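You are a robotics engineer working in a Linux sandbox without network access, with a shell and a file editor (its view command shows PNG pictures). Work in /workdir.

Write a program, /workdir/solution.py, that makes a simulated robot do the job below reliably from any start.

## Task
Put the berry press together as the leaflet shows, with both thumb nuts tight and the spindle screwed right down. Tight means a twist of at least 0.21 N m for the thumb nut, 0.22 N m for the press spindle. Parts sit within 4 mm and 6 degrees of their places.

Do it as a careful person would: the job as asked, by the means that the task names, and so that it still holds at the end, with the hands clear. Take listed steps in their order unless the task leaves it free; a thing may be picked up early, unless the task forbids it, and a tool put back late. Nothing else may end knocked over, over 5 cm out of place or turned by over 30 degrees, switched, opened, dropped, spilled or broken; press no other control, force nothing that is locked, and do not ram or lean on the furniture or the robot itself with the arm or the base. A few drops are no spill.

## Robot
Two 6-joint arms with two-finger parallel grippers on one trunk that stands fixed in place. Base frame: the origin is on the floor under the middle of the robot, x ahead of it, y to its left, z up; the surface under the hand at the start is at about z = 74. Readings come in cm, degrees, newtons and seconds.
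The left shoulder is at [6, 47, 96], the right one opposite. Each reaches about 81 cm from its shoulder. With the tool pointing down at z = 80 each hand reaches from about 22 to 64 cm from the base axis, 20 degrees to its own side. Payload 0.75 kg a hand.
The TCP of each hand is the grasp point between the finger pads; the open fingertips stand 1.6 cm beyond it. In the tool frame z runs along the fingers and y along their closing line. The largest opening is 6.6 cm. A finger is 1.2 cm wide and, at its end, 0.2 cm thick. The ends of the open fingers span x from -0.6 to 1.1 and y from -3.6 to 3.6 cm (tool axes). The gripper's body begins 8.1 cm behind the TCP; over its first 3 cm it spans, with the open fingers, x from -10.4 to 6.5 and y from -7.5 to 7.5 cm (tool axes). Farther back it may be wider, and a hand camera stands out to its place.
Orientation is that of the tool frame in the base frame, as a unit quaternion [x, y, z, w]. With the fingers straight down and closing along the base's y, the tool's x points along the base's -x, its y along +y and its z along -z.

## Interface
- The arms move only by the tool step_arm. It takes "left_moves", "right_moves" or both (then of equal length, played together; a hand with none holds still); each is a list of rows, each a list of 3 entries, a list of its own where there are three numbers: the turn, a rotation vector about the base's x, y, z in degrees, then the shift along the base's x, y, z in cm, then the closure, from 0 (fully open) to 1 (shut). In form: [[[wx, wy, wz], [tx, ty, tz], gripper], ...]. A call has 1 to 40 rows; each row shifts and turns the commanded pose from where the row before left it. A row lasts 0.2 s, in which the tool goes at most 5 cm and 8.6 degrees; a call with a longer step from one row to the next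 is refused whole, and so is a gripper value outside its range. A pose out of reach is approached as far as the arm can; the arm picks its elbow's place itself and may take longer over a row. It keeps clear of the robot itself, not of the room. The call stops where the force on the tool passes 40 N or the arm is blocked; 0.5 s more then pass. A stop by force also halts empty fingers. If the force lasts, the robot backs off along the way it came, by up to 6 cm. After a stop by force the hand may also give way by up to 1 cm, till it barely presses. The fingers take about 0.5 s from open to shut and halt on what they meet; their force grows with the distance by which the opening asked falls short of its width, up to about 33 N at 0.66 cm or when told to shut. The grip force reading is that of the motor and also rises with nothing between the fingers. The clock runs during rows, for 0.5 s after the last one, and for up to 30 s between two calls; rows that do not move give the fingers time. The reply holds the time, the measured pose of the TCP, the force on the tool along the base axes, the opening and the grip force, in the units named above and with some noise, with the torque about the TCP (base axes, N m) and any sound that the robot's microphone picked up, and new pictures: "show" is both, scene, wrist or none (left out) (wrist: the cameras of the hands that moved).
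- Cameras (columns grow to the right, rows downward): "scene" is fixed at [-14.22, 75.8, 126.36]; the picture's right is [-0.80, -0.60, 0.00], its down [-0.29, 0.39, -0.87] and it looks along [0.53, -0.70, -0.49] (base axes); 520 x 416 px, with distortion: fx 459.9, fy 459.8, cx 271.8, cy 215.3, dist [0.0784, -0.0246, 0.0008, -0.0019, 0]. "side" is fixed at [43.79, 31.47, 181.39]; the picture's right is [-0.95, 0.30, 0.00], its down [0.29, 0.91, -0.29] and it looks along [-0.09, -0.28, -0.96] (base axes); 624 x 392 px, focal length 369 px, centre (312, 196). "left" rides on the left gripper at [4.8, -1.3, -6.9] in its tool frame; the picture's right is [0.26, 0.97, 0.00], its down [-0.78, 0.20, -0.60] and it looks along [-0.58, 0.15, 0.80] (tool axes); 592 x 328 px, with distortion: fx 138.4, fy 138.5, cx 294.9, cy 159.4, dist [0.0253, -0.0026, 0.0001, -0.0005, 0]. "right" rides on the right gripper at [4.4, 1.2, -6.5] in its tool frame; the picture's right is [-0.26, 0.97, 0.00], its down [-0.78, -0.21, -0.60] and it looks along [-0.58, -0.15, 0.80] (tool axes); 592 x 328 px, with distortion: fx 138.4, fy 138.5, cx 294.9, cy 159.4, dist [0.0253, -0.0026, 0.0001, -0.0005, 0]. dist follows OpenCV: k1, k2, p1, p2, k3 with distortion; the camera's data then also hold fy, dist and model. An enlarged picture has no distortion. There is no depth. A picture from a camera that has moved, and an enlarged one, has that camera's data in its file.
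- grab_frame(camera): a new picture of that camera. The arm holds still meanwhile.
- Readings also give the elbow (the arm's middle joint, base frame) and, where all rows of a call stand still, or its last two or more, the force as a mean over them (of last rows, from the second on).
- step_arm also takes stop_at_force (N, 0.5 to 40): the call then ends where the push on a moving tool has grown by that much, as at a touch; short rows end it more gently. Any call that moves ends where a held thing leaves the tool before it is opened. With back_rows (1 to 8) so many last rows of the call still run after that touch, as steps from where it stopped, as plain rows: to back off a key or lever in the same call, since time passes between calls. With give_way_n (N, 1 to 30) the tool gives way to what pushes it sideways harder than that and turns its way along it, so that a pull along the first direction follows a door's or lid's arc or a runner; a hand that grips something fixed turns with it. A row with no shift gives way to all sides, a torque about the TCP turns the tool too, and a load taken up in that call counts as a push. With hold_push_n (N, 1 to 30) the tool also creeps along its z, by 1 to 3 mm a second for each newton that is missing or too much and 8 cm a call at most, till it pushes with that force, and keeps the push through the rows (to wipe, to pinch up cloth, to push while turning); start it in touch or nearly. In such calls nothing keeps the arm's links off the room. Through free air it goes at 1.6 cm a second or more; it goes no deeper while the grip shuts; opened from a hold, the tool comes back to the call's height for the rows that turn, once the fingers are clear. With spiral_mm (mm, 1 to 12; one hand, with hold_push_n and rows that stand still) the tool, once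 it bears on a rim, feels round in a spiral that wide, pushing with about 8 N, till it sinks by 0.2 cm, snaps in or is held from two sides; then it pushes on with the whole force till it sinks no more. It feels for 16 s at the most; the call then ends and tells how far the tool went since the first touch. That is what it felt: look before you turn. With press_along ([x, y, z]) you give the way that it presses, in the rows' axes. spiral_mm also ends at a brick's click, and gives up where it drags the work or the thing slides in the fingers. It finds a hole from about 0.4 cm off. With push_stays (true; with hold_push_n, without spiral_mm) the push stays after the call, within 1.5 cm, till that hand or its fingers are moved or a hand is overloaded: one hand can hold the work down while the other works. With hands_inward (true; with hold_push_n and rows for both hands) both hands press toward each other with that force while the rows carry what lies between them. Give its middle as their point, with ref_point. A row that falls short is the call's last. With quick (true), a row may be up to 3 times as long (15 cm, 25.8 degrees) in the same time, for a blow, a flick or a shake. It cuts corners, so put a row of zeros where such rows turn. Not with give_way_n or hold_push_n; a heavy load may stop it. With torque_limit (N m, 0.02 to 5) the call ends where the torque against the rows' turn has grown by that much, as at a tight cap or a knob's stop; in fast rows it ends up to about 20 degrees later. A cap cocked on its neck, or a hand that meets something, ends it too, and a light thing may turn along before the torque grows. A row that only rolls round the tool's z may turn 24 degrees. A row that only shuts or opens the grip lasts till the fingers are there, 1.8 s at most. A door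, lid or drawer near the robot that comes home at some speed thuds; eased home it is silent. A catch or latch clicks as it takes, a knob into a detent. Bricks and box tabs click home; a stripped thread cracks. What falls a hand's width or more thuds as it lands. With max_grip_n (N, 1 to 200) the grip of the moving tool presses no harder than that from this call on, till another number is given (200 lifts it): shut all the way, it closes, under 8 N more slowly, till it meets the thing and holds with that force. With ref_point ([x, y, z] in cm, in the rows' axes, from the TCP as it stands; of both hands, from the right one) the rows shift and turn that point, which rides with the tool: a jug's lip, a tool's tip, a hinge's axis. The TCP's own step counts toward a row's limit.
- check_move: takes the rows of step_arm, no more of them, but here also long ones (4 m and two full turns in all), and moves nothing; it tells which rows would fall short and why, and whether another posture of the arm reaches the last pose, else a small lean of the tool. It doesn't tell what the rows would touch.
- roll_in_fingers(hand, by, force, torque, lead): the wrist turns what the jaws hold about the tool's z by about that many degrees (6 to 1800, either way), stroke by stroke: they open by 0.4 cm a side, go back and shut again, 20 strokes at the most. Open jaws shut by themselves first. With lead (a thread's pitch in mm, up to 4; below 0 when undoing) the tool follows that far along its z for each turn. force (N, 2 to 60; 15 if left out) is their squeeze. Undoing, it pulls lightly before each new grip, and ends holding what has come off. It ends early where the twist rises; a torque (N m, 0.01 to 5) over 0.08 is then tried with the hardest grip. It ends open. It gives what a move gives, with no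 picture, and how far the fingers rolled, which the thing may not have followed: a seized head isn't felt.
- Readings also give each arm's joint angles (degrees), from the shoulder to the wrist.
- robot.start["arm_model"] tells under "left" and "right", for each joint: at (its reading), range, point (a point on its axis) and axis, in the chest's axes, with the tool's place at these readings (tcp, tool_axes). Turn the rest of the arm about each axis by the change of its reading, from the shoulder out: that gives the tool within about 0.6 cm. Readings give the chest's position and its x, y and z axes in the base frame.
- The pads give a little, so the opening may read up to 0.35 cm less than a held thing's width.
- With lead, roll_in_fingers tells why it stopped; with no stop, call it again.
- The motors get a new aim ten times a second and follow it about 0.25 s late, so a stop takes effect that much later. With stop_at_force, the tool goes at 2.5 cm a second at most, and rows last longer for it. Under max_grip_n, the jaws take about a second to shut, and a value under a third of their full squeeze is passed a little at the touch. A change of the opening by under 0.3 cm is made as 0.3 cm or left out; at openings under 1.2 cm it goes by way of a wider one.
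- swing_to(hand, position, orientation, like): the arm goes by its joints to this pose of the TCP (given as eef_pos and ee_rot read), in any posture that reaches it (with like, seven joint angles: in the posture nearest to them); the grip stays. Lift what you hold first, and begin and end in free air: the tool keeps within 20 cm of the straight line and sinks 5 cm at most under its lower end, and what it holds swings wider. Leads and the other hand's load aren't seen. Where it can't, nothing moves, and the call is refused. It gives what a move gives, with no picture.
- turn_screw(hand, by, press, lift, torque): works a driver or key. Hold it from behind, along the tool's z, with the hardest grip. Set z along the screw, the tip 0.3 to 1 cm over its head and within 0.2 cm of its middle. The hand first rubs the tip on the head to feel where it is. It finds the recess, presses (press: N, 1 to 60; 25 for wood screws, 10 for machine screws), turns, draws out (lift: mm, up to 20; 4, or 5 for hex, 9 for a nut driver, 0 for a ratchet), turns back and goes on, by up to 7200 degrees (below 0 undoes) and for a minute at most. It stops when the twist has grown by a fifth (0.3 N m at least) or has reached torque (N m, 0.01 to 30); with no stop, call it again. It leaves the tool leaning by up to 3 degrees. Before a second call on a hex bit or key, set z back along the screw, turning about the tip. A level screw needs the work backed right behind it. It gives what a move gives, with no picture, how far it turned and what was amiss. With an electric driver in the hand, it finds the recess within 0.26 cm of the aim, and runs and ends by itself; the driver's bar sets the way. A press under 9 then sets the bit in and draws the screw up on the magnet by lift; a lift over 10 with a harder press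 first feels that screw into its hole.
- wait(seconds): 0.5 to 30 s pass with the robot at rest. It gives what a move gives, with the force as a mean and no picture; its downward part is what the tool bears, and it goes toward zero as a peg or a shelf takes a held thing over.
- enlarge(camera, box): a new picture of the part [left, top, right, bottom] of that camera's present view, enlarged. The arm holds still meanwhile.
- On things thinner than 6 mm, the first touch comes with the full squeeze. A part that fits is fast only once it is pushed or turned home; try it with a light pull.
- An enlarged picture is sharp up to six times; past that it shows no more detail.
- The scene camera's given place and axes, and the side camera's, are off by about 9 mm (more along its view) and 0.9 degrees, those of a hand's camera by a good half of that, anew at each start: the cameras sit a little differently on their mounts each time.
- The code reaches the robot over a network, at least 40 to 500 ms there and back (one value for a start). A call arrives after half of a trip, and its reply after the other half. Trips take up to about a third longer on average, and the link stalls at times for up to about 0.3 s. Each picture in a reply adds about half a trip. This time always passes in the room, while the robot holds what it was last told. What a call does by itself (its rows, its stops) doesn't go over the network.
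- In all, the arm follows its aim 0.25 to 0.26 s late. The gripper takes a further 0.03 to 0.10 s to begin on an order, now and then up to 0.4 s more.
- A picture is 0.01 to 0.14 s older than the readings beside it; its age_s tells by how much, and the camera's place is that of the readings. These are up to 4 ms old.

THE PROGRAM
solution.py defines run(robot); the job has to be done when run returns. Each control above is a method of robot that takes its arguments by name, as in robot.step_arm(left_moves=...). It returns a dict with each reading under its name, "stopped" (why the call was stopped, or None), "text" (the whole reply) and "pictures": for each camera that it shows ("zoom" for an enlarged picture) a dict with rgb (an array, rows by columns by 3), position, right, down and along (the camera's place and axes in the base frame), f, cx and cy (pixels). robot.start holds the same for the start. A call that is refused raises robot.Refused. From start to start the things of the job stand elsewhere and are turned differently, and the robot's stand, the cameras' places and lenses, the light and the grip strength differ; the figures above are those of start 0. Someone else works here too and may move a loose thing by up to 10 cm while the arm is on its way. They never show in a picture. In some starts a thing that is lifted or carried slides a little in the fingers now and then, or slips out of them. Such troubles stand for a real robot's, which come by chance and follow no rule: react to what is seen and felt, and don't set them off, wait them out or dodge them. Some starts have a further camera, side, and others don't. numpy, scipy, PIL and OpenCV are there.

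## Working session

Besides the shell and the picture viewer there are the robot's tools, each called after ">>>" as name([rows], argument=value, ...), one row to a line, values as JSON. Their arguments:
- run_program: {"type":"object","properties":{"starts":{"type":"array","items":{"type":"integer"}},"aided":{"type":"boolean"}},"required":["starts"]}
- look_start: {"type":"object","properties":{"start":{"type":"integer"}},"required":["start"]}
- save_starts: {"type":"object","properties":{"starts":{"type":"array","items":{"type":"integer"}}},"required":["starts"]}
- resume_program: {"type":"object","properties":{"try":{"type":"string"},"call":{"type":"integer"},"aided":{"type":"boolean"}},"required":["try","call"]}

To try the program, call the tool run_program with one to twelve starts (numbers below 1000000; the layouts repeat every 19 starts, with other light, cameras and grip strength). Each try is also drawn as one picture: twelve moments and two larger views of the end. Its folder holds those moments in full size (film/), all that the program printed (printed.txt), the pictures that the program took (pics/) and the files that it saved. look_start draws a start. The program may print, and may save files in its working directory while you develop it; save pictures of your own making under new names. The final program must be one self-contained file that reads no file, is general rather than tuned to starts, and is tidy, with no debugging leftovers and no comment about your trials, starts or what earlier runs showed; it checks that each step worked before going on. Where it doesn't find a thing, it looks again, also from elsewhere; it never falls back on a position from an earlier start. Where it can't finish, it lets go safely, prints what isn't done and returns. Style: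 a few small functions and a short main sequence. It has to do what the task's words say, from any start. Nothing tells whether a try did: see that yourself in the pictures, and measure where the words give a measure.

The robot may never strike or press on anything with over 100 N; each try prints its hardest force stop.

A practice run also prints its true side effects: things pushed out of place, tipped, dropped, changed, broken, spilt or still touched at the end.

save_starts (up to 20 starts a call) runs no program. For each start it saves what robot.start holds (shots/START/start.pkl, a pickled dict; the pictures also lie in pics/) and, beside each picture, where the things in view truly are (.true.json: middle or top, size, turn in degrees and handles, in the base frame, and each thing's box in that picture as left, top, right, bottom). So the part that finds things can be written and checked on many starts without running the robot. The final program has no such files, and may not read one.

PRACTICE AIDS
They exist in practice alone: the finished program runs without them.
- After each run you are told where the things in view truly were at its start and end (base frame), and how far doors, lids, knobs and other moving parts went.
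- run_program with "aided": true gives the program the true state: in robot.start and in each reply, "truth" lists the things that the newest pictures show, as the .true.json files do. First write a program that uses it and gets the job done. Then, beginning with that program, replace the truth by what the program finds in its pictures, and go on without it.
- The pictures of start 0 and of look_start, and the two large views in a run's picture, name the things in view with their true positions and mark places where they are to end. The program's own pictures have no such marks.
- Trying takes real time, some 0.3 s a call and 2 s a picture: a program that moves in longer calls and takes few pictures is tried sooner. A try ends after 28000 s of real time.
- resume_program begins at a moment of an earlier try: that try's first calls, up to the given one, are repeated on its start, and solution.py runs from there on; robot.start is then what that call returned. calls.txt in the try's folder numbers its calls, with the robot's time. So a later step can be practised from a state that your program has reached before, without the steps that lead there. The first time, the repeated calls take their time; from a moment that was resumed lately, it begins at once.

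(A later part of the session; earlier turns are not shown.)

```bash
cd /workdir/dev; cat -n see.py
```

```text
     1	from plan import *
     2	
     3	
     4	# ------------------------------------------------------------------ seeing
     5	
     6	def best_step(sights, frame, slopes, doubt, rounds=4, count=1500):
     7	    """Searches, from coarse to fine, for the errors that bring edges onto the pictures'. sights: pairs of a view and edges.
     8	
     9	    The edges move by `slopes @ errors` in the frame's axes; `doubt` is the errors' covariance."""
    10	    root = np.linalg.cholesky(doubt + 1e-9 * np.eye(len(doubt)))
    11	    sights = [(view, Edges(*(x[::1 + len(edges.point) // 250] for x in edges)))
    12	              for view, edges in sights if len(edges.point) >= 8]
    13	    sways = [norm(view.pull(edges.point, view.across(edges.point, edges.along), frame) @ slopes @ root, axis=1).mean()
    14	             for view, edges in sights]
    15	    pool, size = np.zeros((1, len(doubt))), 1.3
    16	    for _ in range(rounds if sights else 0):
    17	        draws = np.vstack([pool, pool[RNG.integers(len(pool), size=count)]
    18	                           + size * RNG.standard_normal((count, len(doubt)))])
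    19	        steps = draws @ (slopes @ root).T
    20	        moves = frame @ motion(steps) @ inv(frame)
    21	        scores = sum(view.rate(edges, moves, max(2, 2 ** round(np.log2(0.5 * size * sway + 1e-9))))
    22	                     * min(len(edges.point), 60)
    23	                     for (view, edges), sway in zip(sights, sways))
    24	        seen = np.linalg.pinv(slopes @ root, 1e-3) @ steps.T
    25	        pool = seen.T[np.argsort(-scores * np.exp(-(seen ** 2).sum(0) / 150))[:25]]
    26	        size *= 0.45
    27	    return root @ pool[0]
    28	
    29	
    30	TINTS = dict(  # log (red / green), log (blue / green) and log green, each less the board's
    31	    floor=[(0, 0, 0), (0, 0, -0.5), (-0.41, 0.04, 0.25), (-0.41, 0.04, -0.3), (-0.14, 0.01, -0.1),
    32	           (-0.28, 0.03, 0), (-0.2, 0.15, -1.2)],
    33	    blue=[(-0.38, 0.31, 0.2), (-0.3, 0.25, -0.4)], steel=[(-0.23, 0.18, 0.6), (-0.17, 0.13, 0.1), (-0.12, 0.09, -0.3)],
    34	    beech=[(-0.2, -0.02, 0.7), (-0.1, -0.08, 0.55), (-0.02, -0.13, 0.25), (0.03, -0.18, -0.1)],
    35	    oak=[(0.1, -0.29, -0.1), (0.06, -0.22, 0.3), (0, -0.15, 0.5), (0.03, -0.22, 0.6), (-0.08, -0.09, 0.72)],
    36	    brass=[(-0.25, -0.1, 0.8), (-0.23, -0.2, 0.7), (-0.15, -0.38, 0.6), (0, -0.55, 0.3), (0.05, -0.6, -0.2)])
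    37	TINTS['bright'] = TINTS['mirror'] = TINTS['steel']
    38	TILTS = np.array([shift()]
    39	                 + [turn(axis, sign * angle) for angle in (12, 25, 40, 55) for sign in (1, -1) for axis in (0, 1)])
    40	
    41	
    42	def tints(rgb):
    43	    red, green, blue = np.moveaxis(np.log(np.clip(rgb, 0, 255) + 5), -1, 0)
    44	    return np.stack([red - green, blue - green, green], -1)
    45	
    46	
    47	def dropped(kind, turns, places, base):
    48	    """Poses with these turns that have the part's middle over these places and touch what is below, and whether that is uneven."""
    49	    poses = turns.copy()
    50	    poses[:, :3, 3] = np.c_[places, np.zeros(len(places))] - turns[:, :3, :3] @ kind.model.middle
    51	    points = carry(poses, kind.model.cloud[::1 + len(kind.model.cloud) // 80])
    52	    below = relief(points, base)
    53	    poses[:, 2, 3] += (below - points[..., 2]).max(1)
    54	    return poses, np.ptp(below, axis=1) > 0
    55	
    56	
    57	def distinct(kind, poses, scores, count, apart):
    58	    """Indices of the best poses that differ from each other."""
    59	    order, chosen = np.argsort(-scores)[:3000], []
    60	    corners = carry(poses[order], kind.model.corners)
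    61	    while len(order) and len(chosen) < count:
    62	        chosen.append(order[0])
    63	        far = norm(corners - corners[0], axis=2).max(1) > apart
    64	        order, corners = order[far], corners[far]
    65	    return np.array(chosen, int)
    66	
    67	
    68	def guesses(kind, view, likeness, base):
    69	    """Resting poses at which a part would cover pixels that look like it, each with the share of such pixels."""
    70	    def alike(points, every=1):
    71	        u, v = np.moveaxis(np.clip(view.project(points) + 1.5, 0, view.size + 1).astype(int), -1, 0)
    72	        return padded[kind.stuff_of[::every], v, u].mean(-1)
    73	
    74	    def cover(poses):
    75	        return alike(carry(poses, kind.samples))
    76	
    77	    padded = np.pad(likeness, ((0, 0), (1, 1), (1, 1)), constant_values=0.2)
    78	    places, found = grid(np.arange(-25, 15, 0.6), np.arange(-48, 48, 0.6)), []
    79	    ground = np.c_[places, relief(places, base)]
    80	    for rest in kind.rests:
    81	        poses = []
    82	        for T in rz(np.arange(0, 1 if kind.round and abs(rest[2, 2]) > 0.99 else 360, 10)) @ rest:
    83	            marks = (kind.samples[::7] - kind.model.middle) @ T[:3, :3].T + carry(rest, kind.model.middle) * UP
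    84	            likely = np.argsort(-alike(ground[:, None] + marks, 7))[:30]
    85	            poses.append(dropped(kind, np.tile(T, (30, 1, 1)), places[likely], base)[0])
    86	        poses = np.concatenate(poses)
    87	        poses = poses[distinct(kind, poses, cover(poses), 12 // len(kind.rests) + 2, 1.5)]
    88	        which, tilt, x, y = grid(range(len(poses)), range(len(TILTS)), span(0.8, 0.4), span(0.8, 0.4)).T
    89	        which, tilt = which.astype(int), tilt.astype(int)
    90	        poses, on_edge = dropped(kind, TILTS[tilt] @ poses[which],
    91	                                 carry(poses, [kind.model.middle])[which, 0, :2] + np.c_[x, y], base)
    92	        scores = cover(poses) * np.where(tilt == 0, 1, np.where(on_edge, 0.97, 0.8))
    93	        best = scores.reshape(-1, 25).argmax(1) + np.arange(0, len(poses), 25)
    94	        found += [(scores[k], poses[k])
    95	                  for k in best[distinct(kind, poses[best], scores[best], 72 // len(kind.rests), 0.3)]]
    96	    for spot in SOCKETS.get(kind, []):
    97	        found += [(1.6 * cover(T), T) for T in spot.pose @ (kind.turns if spot.turns is None else spot.turns)]
    98	    return [(score, pose) for score, pose in found if score > 0.45]
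    99	
   100	
   101	def resting_doubt(kind, pose, sideways=0.4):
   102	    """The doubt of a part that was just found: small in height and tilt where it lies flat on one level."""
   103	    floors = floor_at(carry(pose, kind.model.cloud))
   104	    flat = min(norm(rest[2, :3] - pose[2, :3]) for rest in kind.rests) < 0.02 and np.ptp(floors) == 0
   105	    return spread((sideways, sideways, 0.1 if flat else 0.3), (1.5, 1.5, 6) if flat
   106	                  else 7, inv(pose) @ shift(*carry(pose, kind.model.middle)))
   107	
   108	
   109	def sliding(far):
   110	    """The doubt of a thing that may have slid about that far."""
   111	    return spread((far, far, 0), (0, 0, 7 * far))
   112	
   113	
   114	def standing_parts():
   115	    """The base, and the staves and posts in their stands."""
   116	    return [Part(BASE, shift(), sliding(0.1)), *(Part(STAVE, slot, spread((0.04, 0.04, 0.01), 0.7)) for slot in RACK),
   117	            *(Part(POST, stand, sliding(0.2)) for stand in POST_STANDS)]
   118	
   119	
   120	def find_board(picture, table_height=74):
   121	    """The pose of the robot's base frame in the world's, from a fixed camera."""
   122	    view, tried = View(picture), []
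   123	    scene = GROUND + [(part.kind.model, part.pose) for part in standing_parts()]
   124	    for x, y, yaw in grid([35, 47, 59], [-16, -4, 8], [-15, 0, 15]):
   125	        board = shift(x, y, table_height - TABLE_Z) @ rz(yaw)
   126	        view.pose = inv(board) @ view.read
   127	        edges = view.outline(scene, range(1, len(scene)), 12)
   128	        steps = grid(span(7, 1), span(7, 1), [0], [0], [0], [-5, 0, 5])
   129	        scores = view.rate(edges, motion(steps), 8)
   130	        tried += [(scores[k], board @ motion(steps[k])) for k in np.argsort(-scores)[:2]]
   131	    found = []
   132	    for _, board in sorted(tried, key=lambda t: -t[0])[:6]:
   133	        view.pose = inv(board) @ view.read
   134	        edges = view.outline(scene, range(1, len(scene)))
   135	        move = motion(best_step([(view, edges)], shift(), np.eye(6), spread(1, (0.5, 0.5, 2))))
   136	        found.append((view.rate(edges, move[None], 2)[0], board @ move))
   137	    board = max(found, key=lambda t: t[0])[1]
   138	    return inv(shift(*board[:2, 3], table_height - TABLE_Z) @ rz(heading(board)))
   139	
   140	
   141	class Bench:
   142	    """All that is believed about the hands and the parts."""
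   143	
   144	    def __init__(self, robot):
   145	        base = find_board(robot.start['pictures']['scene'])
   146	        self.hands, self.parts = [Hand(robot, side, base) for side in ('left', 'right')], standing_parts()
   147	        self.troubles = Mishap, robot.Refused, np.linalg.LinAlgError
   148	        self.base, self.eye, self.lost, self.lookouts, self.mishaps = self.parts[0], Eye(robot, base), [], [], 0
   149	        self.seats = {kind: [Spot(place, rise, on=self.base, turns=ANY_WAY if kind is SPINDLE else None)
   150	                             for place in places] for kind, (places, rise) in SEATS.items()}
   151	
   152	    @property
   153	    def stand(self):
   154	        return sum(hand.stand for hand in self.hands) / 2
   155	
   156	    def scene(self, view):
   157	        """The ground, the parts and what the picture can show of the robot, as they stood for it."""
   158	        def fingers(tool, opening):
   159	            return [(model, tool @ shift(y=side * opening / 2)) for model, side in FINGERS]
   160	
   161	        platform = [(PLATFORM, self.stand)]
   162	        if view.source is self.eye:
   163	            view.pose = self.eye.pose
   164	            arms = [piece for hand in self.hands for piece in fingers(hand.pose, hand.opening) + hand.limbs()]
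   165	            return GROUND + [(part.kind.model, part.pose) for part in self.parts] + arms + platform
   166	        hand = view.source
   167	        tool, view.pose = hand.tool_at(view.joints), hand.camera_at(view.joints)
   168	        return GROUND + [(part.kind.model, tool @ hand.hold if part is hand.load else part.pose)
   169	                         for part in self.parts] + fingers(tool, view.opening) + platform
   170	
   171	    def index(self, part):
   172	        return len(GROUND) + self.parts.index(part)
   173	
   174	    def landmarks(self, *without):
   175	        """The board, its stands and the parts that lie still."""
   176	        return [1, 2] + [self.index(part)
   177	                         for part in self.parts if part not in (*without, *(hand.load for hand in self.hands))]
   178	
   179	    def loose(self, kind=None):
   180	        """The parts (of one kind) that aren't in the press yet."""
   181	        return [part for part in self.parts[1:] if not part.seat and kind in (None, part.kind)]
   182	
   183	    def riders(self, part):
   184	        """A part with what is seated on it."""
   185	        return [other for other in self.parts if other is part or other.seat and other.seat.on is part]
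   186	
   187	    def fingertips(self):
   188	        return len(GROUND) + len(self.parts) + np.arange(2)
   189	
   190	    def adjust(self, thing, step):
   191	        thing.stray = thing.stray + step
   192	        if thing in self.hands:
   193	            thing.errors = thing.errors + step
   194	        elif thing is self.eye:
   195	            thing.pose = thing.pose @ motion(step)
   196	        else:
   197	            move = thing.pose @ motion(step) @ inv(thing.pose)
   198	            for part in self.riders(thing):
   199	                part.pose = move @ part.pose
   200	        for hand in self.hands:
   201	            if hand.load is thing:
   202	                hand.hold = hand.hold @ motion(step)
   203	            hand.carry_load()
   204	
   205	    def equations(self, view, wanted, things, reach):
   206	        """For each edge point: how it moves with the things' steps, how far it is off (both in units of its noise), and a weight."""
   207	        edges = view.outline(self.scene(view), wanted)
   208	        if not len(edges.point):
   209	            return np.zeros((0, sum(len(thing.stray) for thing in things) + 2))
   210	        sharpness = view.f[0] / norm(edges.point - view.pose[:3, 3], axis=1)
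   211	        across, miss, weight = view.match(edges, round(reach * np.clip(0.1 * np.median(sharpness), 1, 3)))
   212	        columns = []
   213	        for thing in things:
   214	            if thing in self.hands:
   215	                carried = np.isin(edges.thing, [*self.fingertips(), thing.load and self.index(thing.load)])[:, None]
   216	                columns.append(carried * view.pull(edges.point, across, thing.pose) @ thing.slopes(thing.tool_at)
   217	                               - (thing is view.source) * view.pull(edges.point, across, view.pose)
   218	                               @ thing.slopes(thing.camera_at))
   219	            elif thing is self.eye:
   220	                columns.append(-view.pull(edges.point, across, view.pose) * (thing is view.source))
   221	            else:
   222	                columns.append(np.isin(edges.thing, [*map(self.index, self.riders(thing))])[:, None]
   223	                               * view.pull(edges.point, across, thing.pose))
   224	        noise = np.hypot(0.35, np.where(edges.thing == 1, 0.3, 0.025)
   225	                         * sharpness)  # the board's edge shows as several lines
   226	        found, expected = np.bincount(edges.thing, weight)[edges.thing], np.bincount(edges.thing)[edges.thing]
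   227	        return np.c_[np.c_[np.hstack(columns), miss] / noise[:, None],
   228	                     weight / (1 + found / 40) * np.clip(5 * found / expected - 0.5, 0, 1)]
   229	
   230	    def refine(self, views, wanted, things, reaches=(4, 3, 2)):
   231	        """Least squares: adjusts the things till the wanted edges lie on the pictures'. Returns the doubts that remain."""
   232	        prior = inv(block_diag(*(thing.doubt + 1e-8 * np.eye(len(thing.stray)) for thing in things)))
   233	        ends = np.cumsum([len(thing.stray) for thing in things])
   234	        blocks = [slice(end - len(thing.stray), end) for thing, end in zip(things, ends)]
   235	        for reach in reaches:
   236	            rows = np.vstack([self.equations(view, wanted, things, reach) for view in views])
   237	            J, miss, step = rows[:, :-2], rows[:, -2], np.zeros(len(prior))
   238	            for width in (reach, 2, 1.5, 1.5):
   239	                weight = rows[:, -1] / (1 + ((miss - J @ step) / (1.5 * width)) ** 2) ** 2
   240	                certainty = prior + J.T * weight @ J
   241	                step = np.linalg.solve(certainty,
   242	                                       J.T * weight @ miss - prior @ np.concatenate([thing.stray for thing in things]))
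   243	            for thing, block in zip(things, blocks):
   244	                self.adjust(thing, step[block])
   245	        doubt = inv(certainty)
   246	        return [doubt[block, block] for block in blocks]
   247	
   248	    def settle(self, views, wanted, things, reaches=(4, 3, 2)):
   249	        """Refines, and takes the outcome as what is believed from now on."""
   250	        for thing, doubt in zip(things, self.refine(views, wanted, things, reaches)):
   251	            thing.doubt, thing.stray = doubt, 0 * thing.stray
   252	
   253	    def support(self, view, wanted):
   254	        """The share of these things' edges that the picture bears out."""
   255	        edges = view.outline(self.scene(view), wanted, 3)
   256	        if not len(edges.point):
   257	            return 0.
   258	        across, miss, weight = view.match(edges, 4)
   259	        tolerance = np.hypot(0.7, 0.06 * view.f[0] / norm(edges.point - view.pose[:3, 3], axis=1))
   260	        return float(np.minimum(2 * weight, 1) * np.exp(-0.5 * (miss / tolerance) ** 2)
   261	                     @ balance(across) * len(miss) / (len(miss) + 8))
   262	
   263	    def calibrate(self, views):
   264	        """Finds how the camera sits on its hand, from the outlines of the fingers."""
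   265	        hand, view = views[0].source, views[0]
   266	        edges = view.outline(self.scene(view), self.fingertips(), 3)
   267	        self.adjust(hand, np.r_[np.zeros(9), best_step([(view, edges)], view.pose, -np.eye(6), hand.doubt[9:, 9:])])
   268	        self.settle(views, self.fingertips(), [hand], (4, 3, 2, 2))
   269	
   270	    def set_eye(self):
   271	        """Finds the fixed camera's pose, and tells how well the landmarks bear it out."""
   272	        view, wanted, self.eye.doubt = self.eye.picture(BOARD.corners), self.landmarks(), self.eye.first_doubt
   273	        self.adjust(self.eye, best_step([(view, view.outline(self.scene(view), wanted))], view.pose,
   274	                                        -np.eye(6), self.eye.doubt, 6))
   275	        self.refine([view], wanted, [self.eye])
   276	        views = [view] + [self.eye.picture(points)
   277	                          for points in (self.base.corners, np.vstack([part.corners for part in self.parts[1:11]]))]
   278	        self.settle(views, wanted, [self.eye, *self.parts], (5, 3, 2, 2))
   279	        return self.support(view, wanted)
   280	
   281	    def pin(self, thing, views, wanted, widenings, enough):
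   282	        """Searches for a hand's errors or a part's pose; casts wider, by one more doubt after the other, till the support is enough."""
   283	        def restore(states):
   284	            for other, state in zip(things, states):
   285	                vars(other).update(state)
   286	
   287	        things, tried = self.hands + self.parts, []
   288	        start, doubt = [dict(vars(other)) for other in things], thing.doubt + 1e-8 * np.eye(len(thing.stray))
   289	        for more in [0, *widenings]:
   290	            restore(start)
   291	            thing.doubt = doubt + more
   292	            sights = [(view, view.outline(self.scene(view), wanted)) for view in views]
   293	            frame, slopes = (views[0].pose,
   294	                             -thing.slopes(thing.camera_at)) if thing in self.hands else (thing.pose, np.eye(6))
   295	            self.adjust(thing, best_step(sights, frame, slopes, thing.doubt,
   296	                                         *((6, 2500) if tried or np.trace(doubt) > 150 else (3, 600))))
   297	            self.refine(views, wanted, [thing])
   298	            counts = np.minimum([len(edges.point) for _, edges in sights], 60)
   299	            supports = np.array([self.support(view, wanted) for view in views]) * (thing in self.hands
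   300	                                                                                   or np.clip(1.3 - thing.sunk, 0, 1))
   301	            support = counts @ supports / max(counts.sum(), 1)
   302	            tried.append((support - min(thing.stray @ np.linalg.solve(doubt, thing.stray) / 300, 0.15),
   303	                          support, [dict(vars(other)) for other in things]))
   304	            if counts.sum() < 50 or tried[-1][0] > enough and (supports > 0.8 * enough)[counts > 40].all():
   305	                break
   306	        _, support, states = max(tried, key=lambda t: t[0])
   307	        restore(states if support > 0.25 else start)
   308	        return support
   309	
   310	    def likeness(self, view, kind):
   311	        """How much each pixel looks like each stuff of this kind of part; it counts little on known things and far from the board."""
   312	        width, height = view.size // 4
   313	        rays = view.rays(4 * grid(range(height), range(width))[:, ::-1] + 1.5)
   314	        which = cast(self.scene(view), view.pose[:3, 3], rays)[2].reshape(height, width)
   315	        x, y, _ = (view.pose[:3, 3] + rays * (1 - view.pose[2, 3]) / np.minimum(rays[:, 2:], -0.01)).T
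   316	        far, on_base = ((np.abs(x + 5) > 23) | (np.abs(y) > 52)).reshape(height, width), which == self.index(self.base)
   317	        taken, on_base = (cv2.resize(np.float32(mask), tuple(view.size)) > 0.3
   318	                          for mask in (far | (which > 1) & ~on_base, on_base))
   319	        tint = tints(view.rgb)
   320	        if view.f[0] == view.source.lens.f[0] and (which == 1).sum() > 60:
   321	            view.source.board_tint = np.median(cv2.resize(tint, (width, height))[which == 1], axis=0)
   322	        tint = np.float32((tint - view.source.board_tint) * [1, 1, 0.15])
   323	        apart = {name: np.min([norm(tint - np.float32([r, b, 0.15 * g]), axis=2) for r, b, g in shades], axis=0)
   324	                 for name, shades in TINTS.items()}
   325	        nearest = np.min(list(apart.values()), axis=0)
   326	        likes = (np.clip(0.5 + (apart['floor'] - apart[stuff]) / 0.08, 0, 1)
   327	                 * np.clip(1.5 - (apart[stuff] - nearest) / 0.06, 0, 1) for stuff in kind.stuffs)
   328	        masks = (taken | on_base & (stuff not in ('oak', 'beech', 'brass')) for stuff in kind.stuffs)
   329	        return np.array([cv2.GaussianBlur(np.where(mask, 0.2, like), (0, 0), view.f[0] / 150)
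   330	                         for mask, like in zip(masks, likes)])
   331	
   332	    def try_pose(self, views, kind, pose):
   333	        """A part fitted from this pose on, and how well the pictures bear it out."""
   334	        part = Part(kind, pose, resting_doubt(kind, pose))
   335	        self.parts.append(part)
   336	        support, part.stray = self.pin(part, views, [self.index(part)], [], 1), np.zeros(6)
   337	        return support, self.parts.pop()
   338	
   339	    def identify(self, views, kind):
   340	        """The best fit of a part of this kind to what no known thing accounts for in the first picture."""
   341	        def promise(guess):
   342	            cover, pose = guess
   343	            return cover * views[0].rate(views[0].outline(GROUND + [(kind.model, pose)], [len(GROUND)], 6),
   344	                                         nudges, 4).max()
   345	
   346	        nudges = motion(grid(*[span(0.4, 0.2)] * 3, [0], [0], [0]))
   347	        best = sorted(guesses(kind, views[0], self.likeness(views[0], kind), self.base.pose), key=promise)[-8:]
   348	        fits = [(cover, *self.try_pose(views, kind, pose)) for cover, pose in best]
   349	        return max(((support * min(cover + 0.2, 1), part) for cover, support, part in fits),
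   350	                   key=lambda fit: fit[0], default=(0, None))
   351	
   352	    def cloud(self, *without):
   353	        """Points on all that stands in the way, with the front edge of the robot's own platform."""
   354	        return np.vstack([STANDS.cloud, carry(self.stand, PLATFORM_EDGE)]
   355	                         + [part.cloud for part in self.parts if part not in without])
   356	
   357	    def look(self, hand, part=None, also=np.zeros((0, 3))):
   358	        """Corrects the hand and the parts from a wide picture and enlarged ones of a part; returns these pictures."""
   359	        views, press = [hand.picture()], self.riders(self.base)
   360	        shaky = self.base.doubt[0, 0] > 0.3 ** 2
   361	        self.pin(hand, views, self.landmarks(part, *press * bool(shaky)),
   362	                 [hand.first_doubt * (k / 6) ** 2 for k in range(1, 7)], 0.4)
   363	        if part:
   364	            views += [camera.picture(np.vstack([part.corners, also])) for camera in (hand, self.eye)]
   365	        if shaky or self.support(views[0], [self.index(self.base)]) < 0.3:
   366	            self.pin(self.base, views, [*map(self.index, press)], [sliding(1), sliding(4)], 0.4)
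   367	        if part not in (None, self.base):
   368	            self.pin(part, views[1:], [self.index(part)], [8 * part.doubt, 35 * part.doubt], 0.5)
   369	        for other in self.parts:
   370	            other.loosen(sliding(0.01))
   371	        self.settle(views, self.landmarks(part) + ([self.index(part)] if part else []), [hand, self.eye, *self.parts])
   372	        return views
   373	
   374	    def check(self, hand, part):
   375	        """Looks at a part, and tells how well it is borne out."""
   376	        return max(self.support(view, [self.index(part)]) for view in self.look(hand, part)[1:])
   377	
   378	    def search(self, hand, kinds):
   379	        """Looks for a part of each of these kinds that isn't known yet."""
   380	        def close_ups(part):
   381	            return [camera.picture(part.middle + 1.3 * (part.corners - part.middle)) for camera in (hand, self.eye)]
   382	
   383	        wide = self.look(hand)[0]
   384	        for kind in kinds:
   385	            last = next((part for part in self.lost if part.kind is kind), None)
   386	            fits = [(0.4, None)]
   387	            if last and wide.inside(wide.project(last.corners)).all():
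   388	                support, part = self.try_pose(close_ups(last), kind, last.pose)
   389	                fits.append((support - 0.1, part))
   390	            if fits[-1][0] < 0.6:
   391	                quality, part = self.identify([wide], kind)
   392	                fits += [self.identify(close_ups(part), kind)] if quality > 0.3 else []
   393	            _, part = max(fits, key=lambda fit: fit[0])
   394	            if part:
   395	                self.parts.append(part)
   396	                self.lost = [other for other in self.lost if other is not last]
```

```bash
cd /workdir/dev; cat -n act.py; cat -n main.py
```

```text
     1	from see import *
     2	
     3	
     4	# ------------------------------------------------------------------ getting about, and finding things
     5	
     6	PARKED = np.array([0, -5, 90, 0, 80, 0.])
     7	LOOKOUTS = [(-12, 18, 0), (-9, -14, 0), (-12, -28, 0), (4, -30, 0), (-14, -5, 0), (-8, -40, 0),
     8	            (-8, 40, 0), (5, 25, 0), (10, 0, 0)]
     9	FAINT = 0.3  # with less support than this a part isn't where it is believed to be
    10	
    11	
    12	def park(bench, hand):
    13	    if norm(hand.read - PARKED) > 10:
    14	        hand.follow(route(hand, PARKED, bench.cloud(hand.load)))
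    15	
    16	
    17	def travel(bench, hand, tool):
    18	    """Takes a hand to a pose, or to somewhat above it where it is too narrow to go there without a look. The other hand makes way."""
    19	    park(bench, bench.hands[hand is bench.hands[0]])
    20	    cloud, rises = bench.cloud(hand.load), np.arange(0, 9, 1.)
    21	    tools = nudge(tool, np.outer(rises, [0, 0, 1, 0, 0, 0]))
    22	    worth = np.minimum(clearance(hand, tools, cloud), 2) - rises / 15 - 2 * np.isinf(hand.strain(tools))
    23	    hand.follow(route(hand, hand.joints_for(tools[worth.argmax()]), cloud))
    24	
    25	
    26	def get_bearings(bench):
    27	    """Calibrates each hand's camera on its fingers, and finds all cameras' places from the board."""
    28	    for hand in bench.hands:
    29	        views = [hand.picture()]
    30	        bench.calibrate(views)
    31	        for opening in (1.5, 3.5):
    32	            hand.open_to(opening)
    33	            views.append(hand.picture(carry(hand.pose, grid([-1, 1.5], [-2.5, 2.5], [-3, 2]))))
    34	        bench.calibrate(views)
    35	        hand.open_to(WIDEST)
    36	        bench.look(hand)
    37	    for hand in bench.hands:
    38	        park(bench, hand)
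    39	    if bench.set_eye() < FAINT:
    40	        raise Mishap('the board is not made out')
    41	    bench.lookouts = list(LOOKOUTS)
    42	    return True
    43	
    44	
    45	def missing(bench):
    46	    return [kind for kind in (HOOP, BEAM, RAM, POST, STAVE, SPINDLE, NUT)
    47	            for _ in range(len(bench.seats[kind]) - sum(part.kind is kind for part in bench.parts))]
    48	
    49	
    50	def view_from_above(bench, target, distance, slant=0):
    51	    """Brings the nearer hand's camera over a place; returns that hand, or None if neither gets there."""
    52	    for hand in sorted(bench.hands, key=lambda hand: norm(carry(hand.stand, hand.shoulder) - target)):
    53	        tool = viewpoint(hand, target, distance, bench.cloud(), slant)
    54	        if tool is not None:
    55	            travel(bench, hand, tool)
    56	            return hand
    57	
    58	
    59	def survey(bench):
    60	    """Looks from one lookout after another till all parts are known."""
    61	    while bench.lookouts and missing(bench):
    62	        hand = view_from_above(bench, bench.lookouts.pop(0), 30, RNG.uniform(0, 35) * bool(bench.mishaps))
    63	        if hand:
    64	            if hand.opening < WIDEST - 0.5:
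    65	                hand.open_to(WIDEST)
    66	            bench.search(hand, missing(bench))
    67	
    68	
    69	def forget(bench, part):
    70	    """Gives a part up as lost, to be sought around where it was last."""
    71	    x, y, _ = part.middle
    72	    bench.parts.remove(part)
    73	    bench.lost.append(part)
    74	    bench.lookouts = [(x + dx, y + dy, 0) for dx, dy in ((0, 0), (-7, 0), (7, 0), (0, -9), (0, 9))] + LOOKOUTS
    75	
    76	
    77	# ------------------------------------------------------------------ handling
    78	
    79	def take_hold(bench, hop):
    80	    """Brings the fingers round the part, as the pictures show it, and shuts them, which centres and squares it."""
    81	    def tool(back=0):
    82	        return backed(part.kind, part.pose @ hop.grasp, back)
    83	
    84	    hand, part, pinch = hop.hand, hop.part, shift(PAD_X, 0, 1)
    85	    height = hover_height(part.kind, part.pose, tool())
    86	    if hand.opening > hop.width + PLAY + 0.3:
    87	        hand.open_to(hop.width + PLAY)
    88	    travel(bench, hand, tool(height))
    89	    if hand.opening < hop.width + PLAY - 0.15:
    90	        hand.open_to(hop.width + PLAY)
    91	    fixed = hop.source.rise or part.seat
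    92	    part.loosen(spread(0.05 if fixed else 0.25, 1))
    93	    for _ in range(3):
    94	        if bench.check(hand, part) < (FAINT if fixed
    95	                                      else max(FAINT, 0.55 - 0.1 * bench.mishaps)) and part is not bench.base:
    96	            forget(bench, part)
    97	            raise Mishap(f'the {part.kind.name} is not where it was')
    98	        if part.strayed_from(hop.source.pose) > 2:
    99	            raise Mishap(f'the {part.kind.name} lies otherwise than planned')
   100	        off = hand.off(tool(height))
   101	        hand.move(tool(height), 0.25)
   102	        if off < 1.2:
   103	            break
   104	    hand.hop = hop
   105	    hand.move(tool(), 0.2, pace=0.8)
   106	    hand.open_to(0, tool())
   107	    if abs(hand.opening - hop.width + 0.15) > 0.35:
   108	        raise Mishap(f'the fingers missed the {part.kind.name}')
   109	    x, _, z, _, swing, _ = gap(shift(), inv(hand.pose @ pinch) @ tool() @ pinch)
   110	    return pinch @ shift(x, 0, z) @ ry(swing) @ inv(hop.grasp @ pinch)
   111	
   112	
   113	def pick_up(bench, hop):
   114	    hand, part = hop.hand, hop.part
   115	    hand.hold, hand.load, part.doubt = take_hold(bench, hop), part, 0
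   116	    part.loosen(spread((0.15, 0.05, 0.15), (2, 2, 1.5), inv(hand.hold) @ shift(PAD_X, 0, 1)))
   117	    hand.follow(hand.line(shift(z=hop.source.rise + 2) @ hand.pose, pace=0.8), free=not hop.source.rise)
   118	
   119	
   120	def let_go(hand):
   121	    """Opens the fingers and takes them clear."""
   122	    hop, hand.hop, hand.load = hand.hop, None, None
   123	    hand.open_to(np.clip(hop.width + PLAY, hand.opening, hand.opening + PLAY + 0.4))
   124	    hand.follow(hand.line(backed(hop.part.kind, hand.pose, hover_height(hop.part.kind, hop.part.pose, hand.pose)), pace=0.8))
   125	
   126	
   127	def watch_load(bench, hop):
   128	    """Finds how the load lies in the fingers, and where its spot is."""
   129	    hand, part = hop.hand, hop.part
   130	    part.loosen(spread((0.1, 0.02, 0.1), (0.7, 2, 0.5), inv(hand.hold) @ shift(PAD_X, 0, 1)))
   131	    bench.look(hand, part,
   132	               carry(shift(z=hop.spot.rise) @ hop.spot.pose @ hop.turn, part.kind.model.corners * [1.3, 1.3, 0]))
   133	    slid = gap(hop.grasp, inv(hand.hold))
   134	    if (norm(slid[:3]) > 0.9 or norm(slid[3:]) > 10) and heights(hop)[1] > 0.33:
   135	        hand.hop = hop._replace(grasp=inv(hand.hold))
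   136	        raise Mishap(f'the {part.kind.name} has slid in the fingers')
   137	
   138	
   139	def heights(hop):
   140	    """How far the lowest and the highest edge of the part's foot are over its spot."""
   141	    over = (carry(hop.part.pose, hop.part.kind.foot) - carry(hop.spot.pose @ hop.turn, hop.part.kind.foot))[:, 2]
   142	    return over.min(), over.max()
   143	
   144	
   145	def sink(hand, bottom, rise):
   146	    """Goes down onto a pose in steps, so short that it never presses hard, till it is there or the load is held up."""
   147	    while (before := hand.pose[2, 3] - bottom[2, 3]) > -0.1:
   148	        wanted = min(np.clip((rise - before) / 3, 0.8, 2), max(before + 0.3, 0.6))
   149	        hand.follow(hand.line(shift(z=before - wanted) @ bottom, pace=0.5), free=False)
   150	        if before - hand.pose[2, 3] + bottom[2, 3] < 0.35 * wanted or hand.force[2] > 12:
   151	            break
   152	
   153	
   154	def wiggle_down(hand, bottom):
   155	    """Presses the load lightly on toward a pose, leading it round in small circles, so that it gets past an edge."""
   156	    k, height = np.arange(1, 21)[:, None], hand.pose[2, 3] - bottom[2, 3]
   157	    steps = np.cos(2 * np.pi * (k + [0, 1.25, 0, 0, 0, 0])
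   158	                   / [5, 5, 1, 1, 1, 7]) * [0.35, 0.35, 0, 0, 0, 1.8] * np.minimum(np.minimum(k / 5, 1), (20 - k) / 3)
   159	    steps[:, 2:3] = height - min(1.7, height + 0.5) * np.minimum(k / 12, 1)
   160	    hand.follow(hand.joints_for(nudge(bottom @ hand.hold, steps) @ inv(hand.hold)), free=False)
   161	
   162	
   163	def lift_off(hop, height):
   164	    """Lifts the load, if it is at its spot, till its foot is this far over that."""
   165	    if norm((hop.part.pose - hop.spot.pose)[:2, 3]) < 3:
   166	        hop.hand.follow(hop.hand.line(shift(z=max(height - heights(hop)[0], 0)) @ hop.hand.pose, pace=0.6), free=False)
   167	
   168	
   169	def lower(bench, hop):
   170	    """Lowers the load onto its spot. Where it is held up within, it is wiggled; where on the brim, it is lifted and aimed anew,
   171	    in turn nearer to and farther from the fixed camera, which is the direction that the pictures tell least well."""
   172	    def tool(height, aside=(0, 0)):
   173	        return shift(*aside, height) @ hop.spot.pose @ hop.turn @ inv(hand.hold)
   174	
   175	    hand, rise = hop.hand, hop.spot.rise
   176	    travel(bench, hand, tool(rise + 4))
   177	    watch_load(bench, hop)
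   178	    for attempt, farther in enumerate((0, 0, 0.12, -0.12, 0.25, -0.25, 0)):
   179	        aside = farther * unit((hop.spot.pose - bench.eye.pose)[:2, 3]) + RNG.standard_normal(2) * 0.025 * min(attempt,
   180	                                                                                                               2)
   181	        if heights(hop)[0] > rise:
   182	            hand.move(tool(rise + 1.1), 0.25)
   183	            watch_load(bench, hop)
   184	            hand.move(tool(rise + 0.45, aside), 0.09 if rise else 0.3, pace=0.5)
   185	            hand.follow(hand.line(tool(rise - 0.4, aside), pace=0.4), free=False)
   186	        sink(hand, tool(0, aside), rise)
   187	        if 0.3 < heights(hop)[1] < rise - 0.6:
   188	            wiggle_down(hand, tool(0))
   189	            sink(hand, tool(0), rise)
   190	        bench.base.loosen(sliding(0.1))
   191	        watch_load(bench, hop)
   192	        low, high = heights(hop)
   193	        if high < 0.33:
   194	            return
   195	        lift_off(hop, rise + 1 if high > rise - 0.6 else low + 0.8 * (attempt % 2))
   196	    raise Mishap(f'the {hop.part.kind.name} does not go down')
   197	
   198	
   199	def put_down(bench, hop):
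   200	    """Lowers the load, lets it go, and looks where it has come to rest."""
   201	    hand, part = hop.hand, hop.part
   202	    hand.hop = hop
   203	    lower(bench, hop)
   204	    let_go(hand)
   205	    part.pose, part.doubt = hop.spot.pose @ hop.turn, 0
   206	    part.loosen(spread((0.1, 0.1, 0.2), 2))
   207	    if bench.check(hand, part) < FAINT:
   208	        forget(bench, part)
   209	
   210	
   211	def put_away(bench, hop):
   212	    """Puts down a load after a mishap: at first where it was to go, else on a free spot, at the worst just as it hangs."""
   213	    part, cloud = hop.part, bench.cloud(hop.part)
   214	    lift_off(hop, hop.spot.rise + 2)
   215	    onward = bench.mishaps < 3 and plan_onward(bench, hop, [hop.spot])
   216	    onward = onward or plan_onward(bench, hop, parking(bench, part, cloud)) or plan_onward(bench, hop,
   217	                                                                                           free_places(bench, part.kind, part.as_it_is, cloud))
   218	    put_down(bench, onward or hop._replace(spot=hop.source, turn=shift()))
   219	
   220	
   221	def free_hands(bench):
   222	    """After a mishap: gives up what fell, puts down what is still held, and takes the fingers clear."""
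   223	    for hand in bench.hands:
   224	        hop, part = hand.hop, hand.load
   225	        if part and not hand.holding:
   226	            (fallen,), _ = dropped(part.kind, part.pose[None], [part.middle[:2]], bench.base.pose)
   227	            part.pose = hop.spot.pose @ hop.turn if norm((part.pose - hop.spot.pose)[:2, 3]) < 1.5 else fallen
   228	            forget(bench, part)
   229	        elif part:
   230	            put_away(bench, hop)
   231	        if hand.hop:
   232	            let_go(hand)
   233	
   234	
   235	# ------------------------------------------------------------------ the steps of the job; each is repeated till it tells that it is done
   236	
   237	def shift_part(bench, parts, goals):
   238	    """Makes the first hop of the way of one of these parts to one of the goals."""
   239	    hop = plan(bench, parts, goals, whim=min(bench.mishaps, 3))
   240	    if not hop:
   241	        forget(bench, parts[0])
   242	        raise Mishap(f'no grasp is found for the {parts[0].kind.name}')
   243	    pick_up(bench, hop)
   244	    put_down(bench, hop)
   245	
   246	
   247	def set_aside(bench, part, way=np.zeros((0, 2))):
   248	    """Moves a part to a free place. A beam on its side is let go half turned back, so that it comes to lie flat."""
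   249	    rest = BEAM.grounded(ry(45)) if part.kind is BEAM and lean(part.pose) > 60 else part.kind.parks[0][0]
   250	    shift_part(bench, [part],
   251	               free_places(bench, part.kind, rest, np.vstack([bench.cloud(part), np.c_[way, np.ones(len(way))]])))
   252	
   253	
   254	def make_room(bench):
   255	    """Clears the base's way."""
   256	    _, blockers, swept = way_in(bench)
   257	    if blockers:
   258	        set_aside(bench, blockers[0], swept)
   259	    return not blockers
   260	
   261	
   262	def slide_base(bench, place, within):
   263	    """Pulls or pushes the base toward a place."""
   264	    base = bench.base
   265	    if norm(place - base.pose[:2, 3]) < within:
   266	        return True
   267	    hop, way = plan_slide(bench, place, 4 * bench.mishaps)
   268	    if not hop:
   269	        raise Mishap('no grasp is found for the base')
   270	    take_hold(bench, hop)
   271	    start, before = hop.hand.pose, base.pose
   272	    hop.hand.haul(way)
   273	    bench.adjust(base, np.r_[carry(inv(base.pose), hop.hand.pose[:3, 3]) - carry(inv(base.pose), start[:3, 3]), 0, 0, 0]
   274	                 * [1, 1, 0, 0, 0, 0])
   275	    base.stray = np.zeros(6)
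   276	    base.loosen(sliding(0.7))
   277	    let_go(hop.hand)
   278	    bench.look(hop.hand, base)
   279	    if base.strayed_from(before) < 0.3:
   280	        raise Mishap('the base does not move')
   281	
   282	
   283	def fill(bench, kind, seat, deeper=0.55):
   284	    """Brings a part of this kind into its seat, where it may lie that much deeper."""
   285	    parts = bench.loose(kind)
   286	    for part in parts:
   287	        step = gap(seat.pose, kind.nearest(part.pose, seat.pose) if seat.turns is None else part.pose)
   288	        if norm(step[:2]) < 0.35 and -deeper < step[2] < 0.35 and norm(step[3:5 + (seat.turns is None)]) < 5:
   289	            part.seat = seat
   290	            return True
   291	    if not parts:
   292	        bench.lookouts = list(LOOKOUTS)
   293	        raise Mishap(f'no {kind.name} is to be seen')
   294	    fallen = [part for part in parts if lean(part.pose) > 60]
   295	    if kind is BEAM and fallen:
   296	        set_aside(bench, parts[0])
   297	    else:
   298	        shift_part(bench, fallen[:1] if kind is STAVE and fallen and bench.mishaps < 4 else parts, [seat])
   299	
   300	
   301	def turn_once(bench, part, most):
   302	    """One clockwise stroke on a nut or the spindle. Tells after how many degrees the twist stopped it, if it did."""
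   303	    def screwed(angle):
   304	        return axis @ shift(z=-pitch * angle / 360) @ rz(-angle) @ inv(axis)
   305	
   306	    hop, angle = plan_stroke(bench, part)
   307	    if not hop:
   308	        raise Mishap(f'no grasp is found to turn the {part.kind.name}')
   309	    hand, (pitch, end) = hop.hand, THREADS[part.kind]
   310	    hold, start = take_hold(bench, hop), hand.pose
   311	    axis, pace = shift(*(start @ hold)[:3, 3]), 7.5 if part.pose[2, 3] > end + 0.25 else 5
   312	    tools = [screwed(a) @ start for a in np.r_[2, np.arange(pace, min(angle, most) + 1, pace)]]
   313	    stopped = hand.follow(hand.joints_for(np.array(tools)), free=False, torque_limit=0.29)
   314	    turned, held = (10 - heading(hand.pose @ inv(start))) % 360 - 10, hand.holding
   315	    part.pose = part.pose @ shift(z=-pitch * turned / 360) @ rz(-turned)
   316	    let_go(hand)
   317	    part.loosen(spread(0.1, (1, 1, 6 if held else 30)))
   318	    bench.base.loosen(sliding(0.15 if held else 0.7))
   319	    return turned if stopped and held else None
   320	
   321	
   322	def tighten(bench, kind, seat, stops):
   323	    """Turns on till the part is right down, and two strokes in a row have ended at the twist's limit, the second at once."""
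   324	    part = next((part for part in bench.parts if part.seat is seat), None)
   325	    if not part:
   326	        fill(bench, kind, seat, 1.3)
   327	        return False
   328	    stops.append(turn_once(bench, part, 270 if set(stops[-2:]) <= {None} else 60))
   329	    return len(stops) > 1 and None not in stops[-2:] and stops[-1] < 40 and part.pose[2, 3] < THREADS[kind][1] + 0.3
   330	
   331	
   332	def persist(bench, step, *args):
   333	    """Repeats a step till it is done, setting things right after each mishap; gives up after too many of them."""
   334	    bench.mishaps = 0
   335	    for _ in range(45):
   336	        try:
   337	            free_hands(bench)
   338	            survey(bench)
   339	            if step(bench, *args):
   340	                return True
   341	        except bench.troubles as mishap:
   342	            bench.mishaps += 1
   343	            print('Trying again:', mishap)
   344	            if bench.mishaps > 7:
   345	                break
   346	    return False
     1	from act import *
     2	
     3	
     4	# ------------------------------------------------------------------ the job
     5	
     6	def steps(bench):
     7	    """What is to be done, in the leaflet's order: each step's name, function and arguments."""
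     8	    yield 'finding the board', get_bearings
     9	    yield 'clearing the way for the base', make_room
    10	    for stop in way_in(bench)[0]:
    11	        yield 'drawing the base within reach', slide_base, stop, 1.2
    12	    for kind in SEATS:
    13	        for seat in filling_order(bench, kind):
    14	            yield f'fitting a {kind.name}', fill, kind, seat
    15	            if kind in THREADS:
    16	                yield f'tightening a {kind.name}', tighten, kind, seat, []
    17	    yield 'pushing the base back to its place', slide_base, np.zeros(2), 4.2
    18	
    19	
    20	def withdraw(bench):
    21	    """Puts down whatever is held, and takes both hands away."""
    22	    for _ in range(4):
    23	        try:
    24	            free_hands(bench)
    25	            for hand in bench.hands:
    26	                park(bench, hand)
    27	            return
    28	        except bench.troubles as mishap:
    29	            print('While withdrawing:', mishap)
    30	    for hand in bench.hands:
    31	        hand.open_to(WIDEST)
    32	
    33	
    34	def out_of_place(bench):
    35	    """The names of the fitted parts that the fixed camera no longer shows in their seats."""
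    36	    press = bench.riders(bench.base)
    37	    view = bench.eye.picture(np.vstack([part.corners for part in press]))
    38	    groups = {kind.name: [bench.index(part) for part in press if part.kind is kind] for kind in SEATS}
    39	    return [name for name, group in groups.items()
    40	            if group and len(view.outline(bench.scene(view), group).point) > 30 and bench.support(view, group) < 0.2]
    41	
    42	
    43	def run(robot):
    44	    bench = Bench(robot)
    45	    failed = next((name for name, *step in steps(bench) if not persist(bench, *step)), None)
    46	    withdraw(bench)
    47	    undone = [f'{failed} and all that comes after it'] if failed else []
    48	    undone += [f'a {name} is out of its place' for name in out_of_place(bench)]
    49	    print('Not done: ' + '; '.join(undone) + '.' if undone else 'The press is put together.')
```

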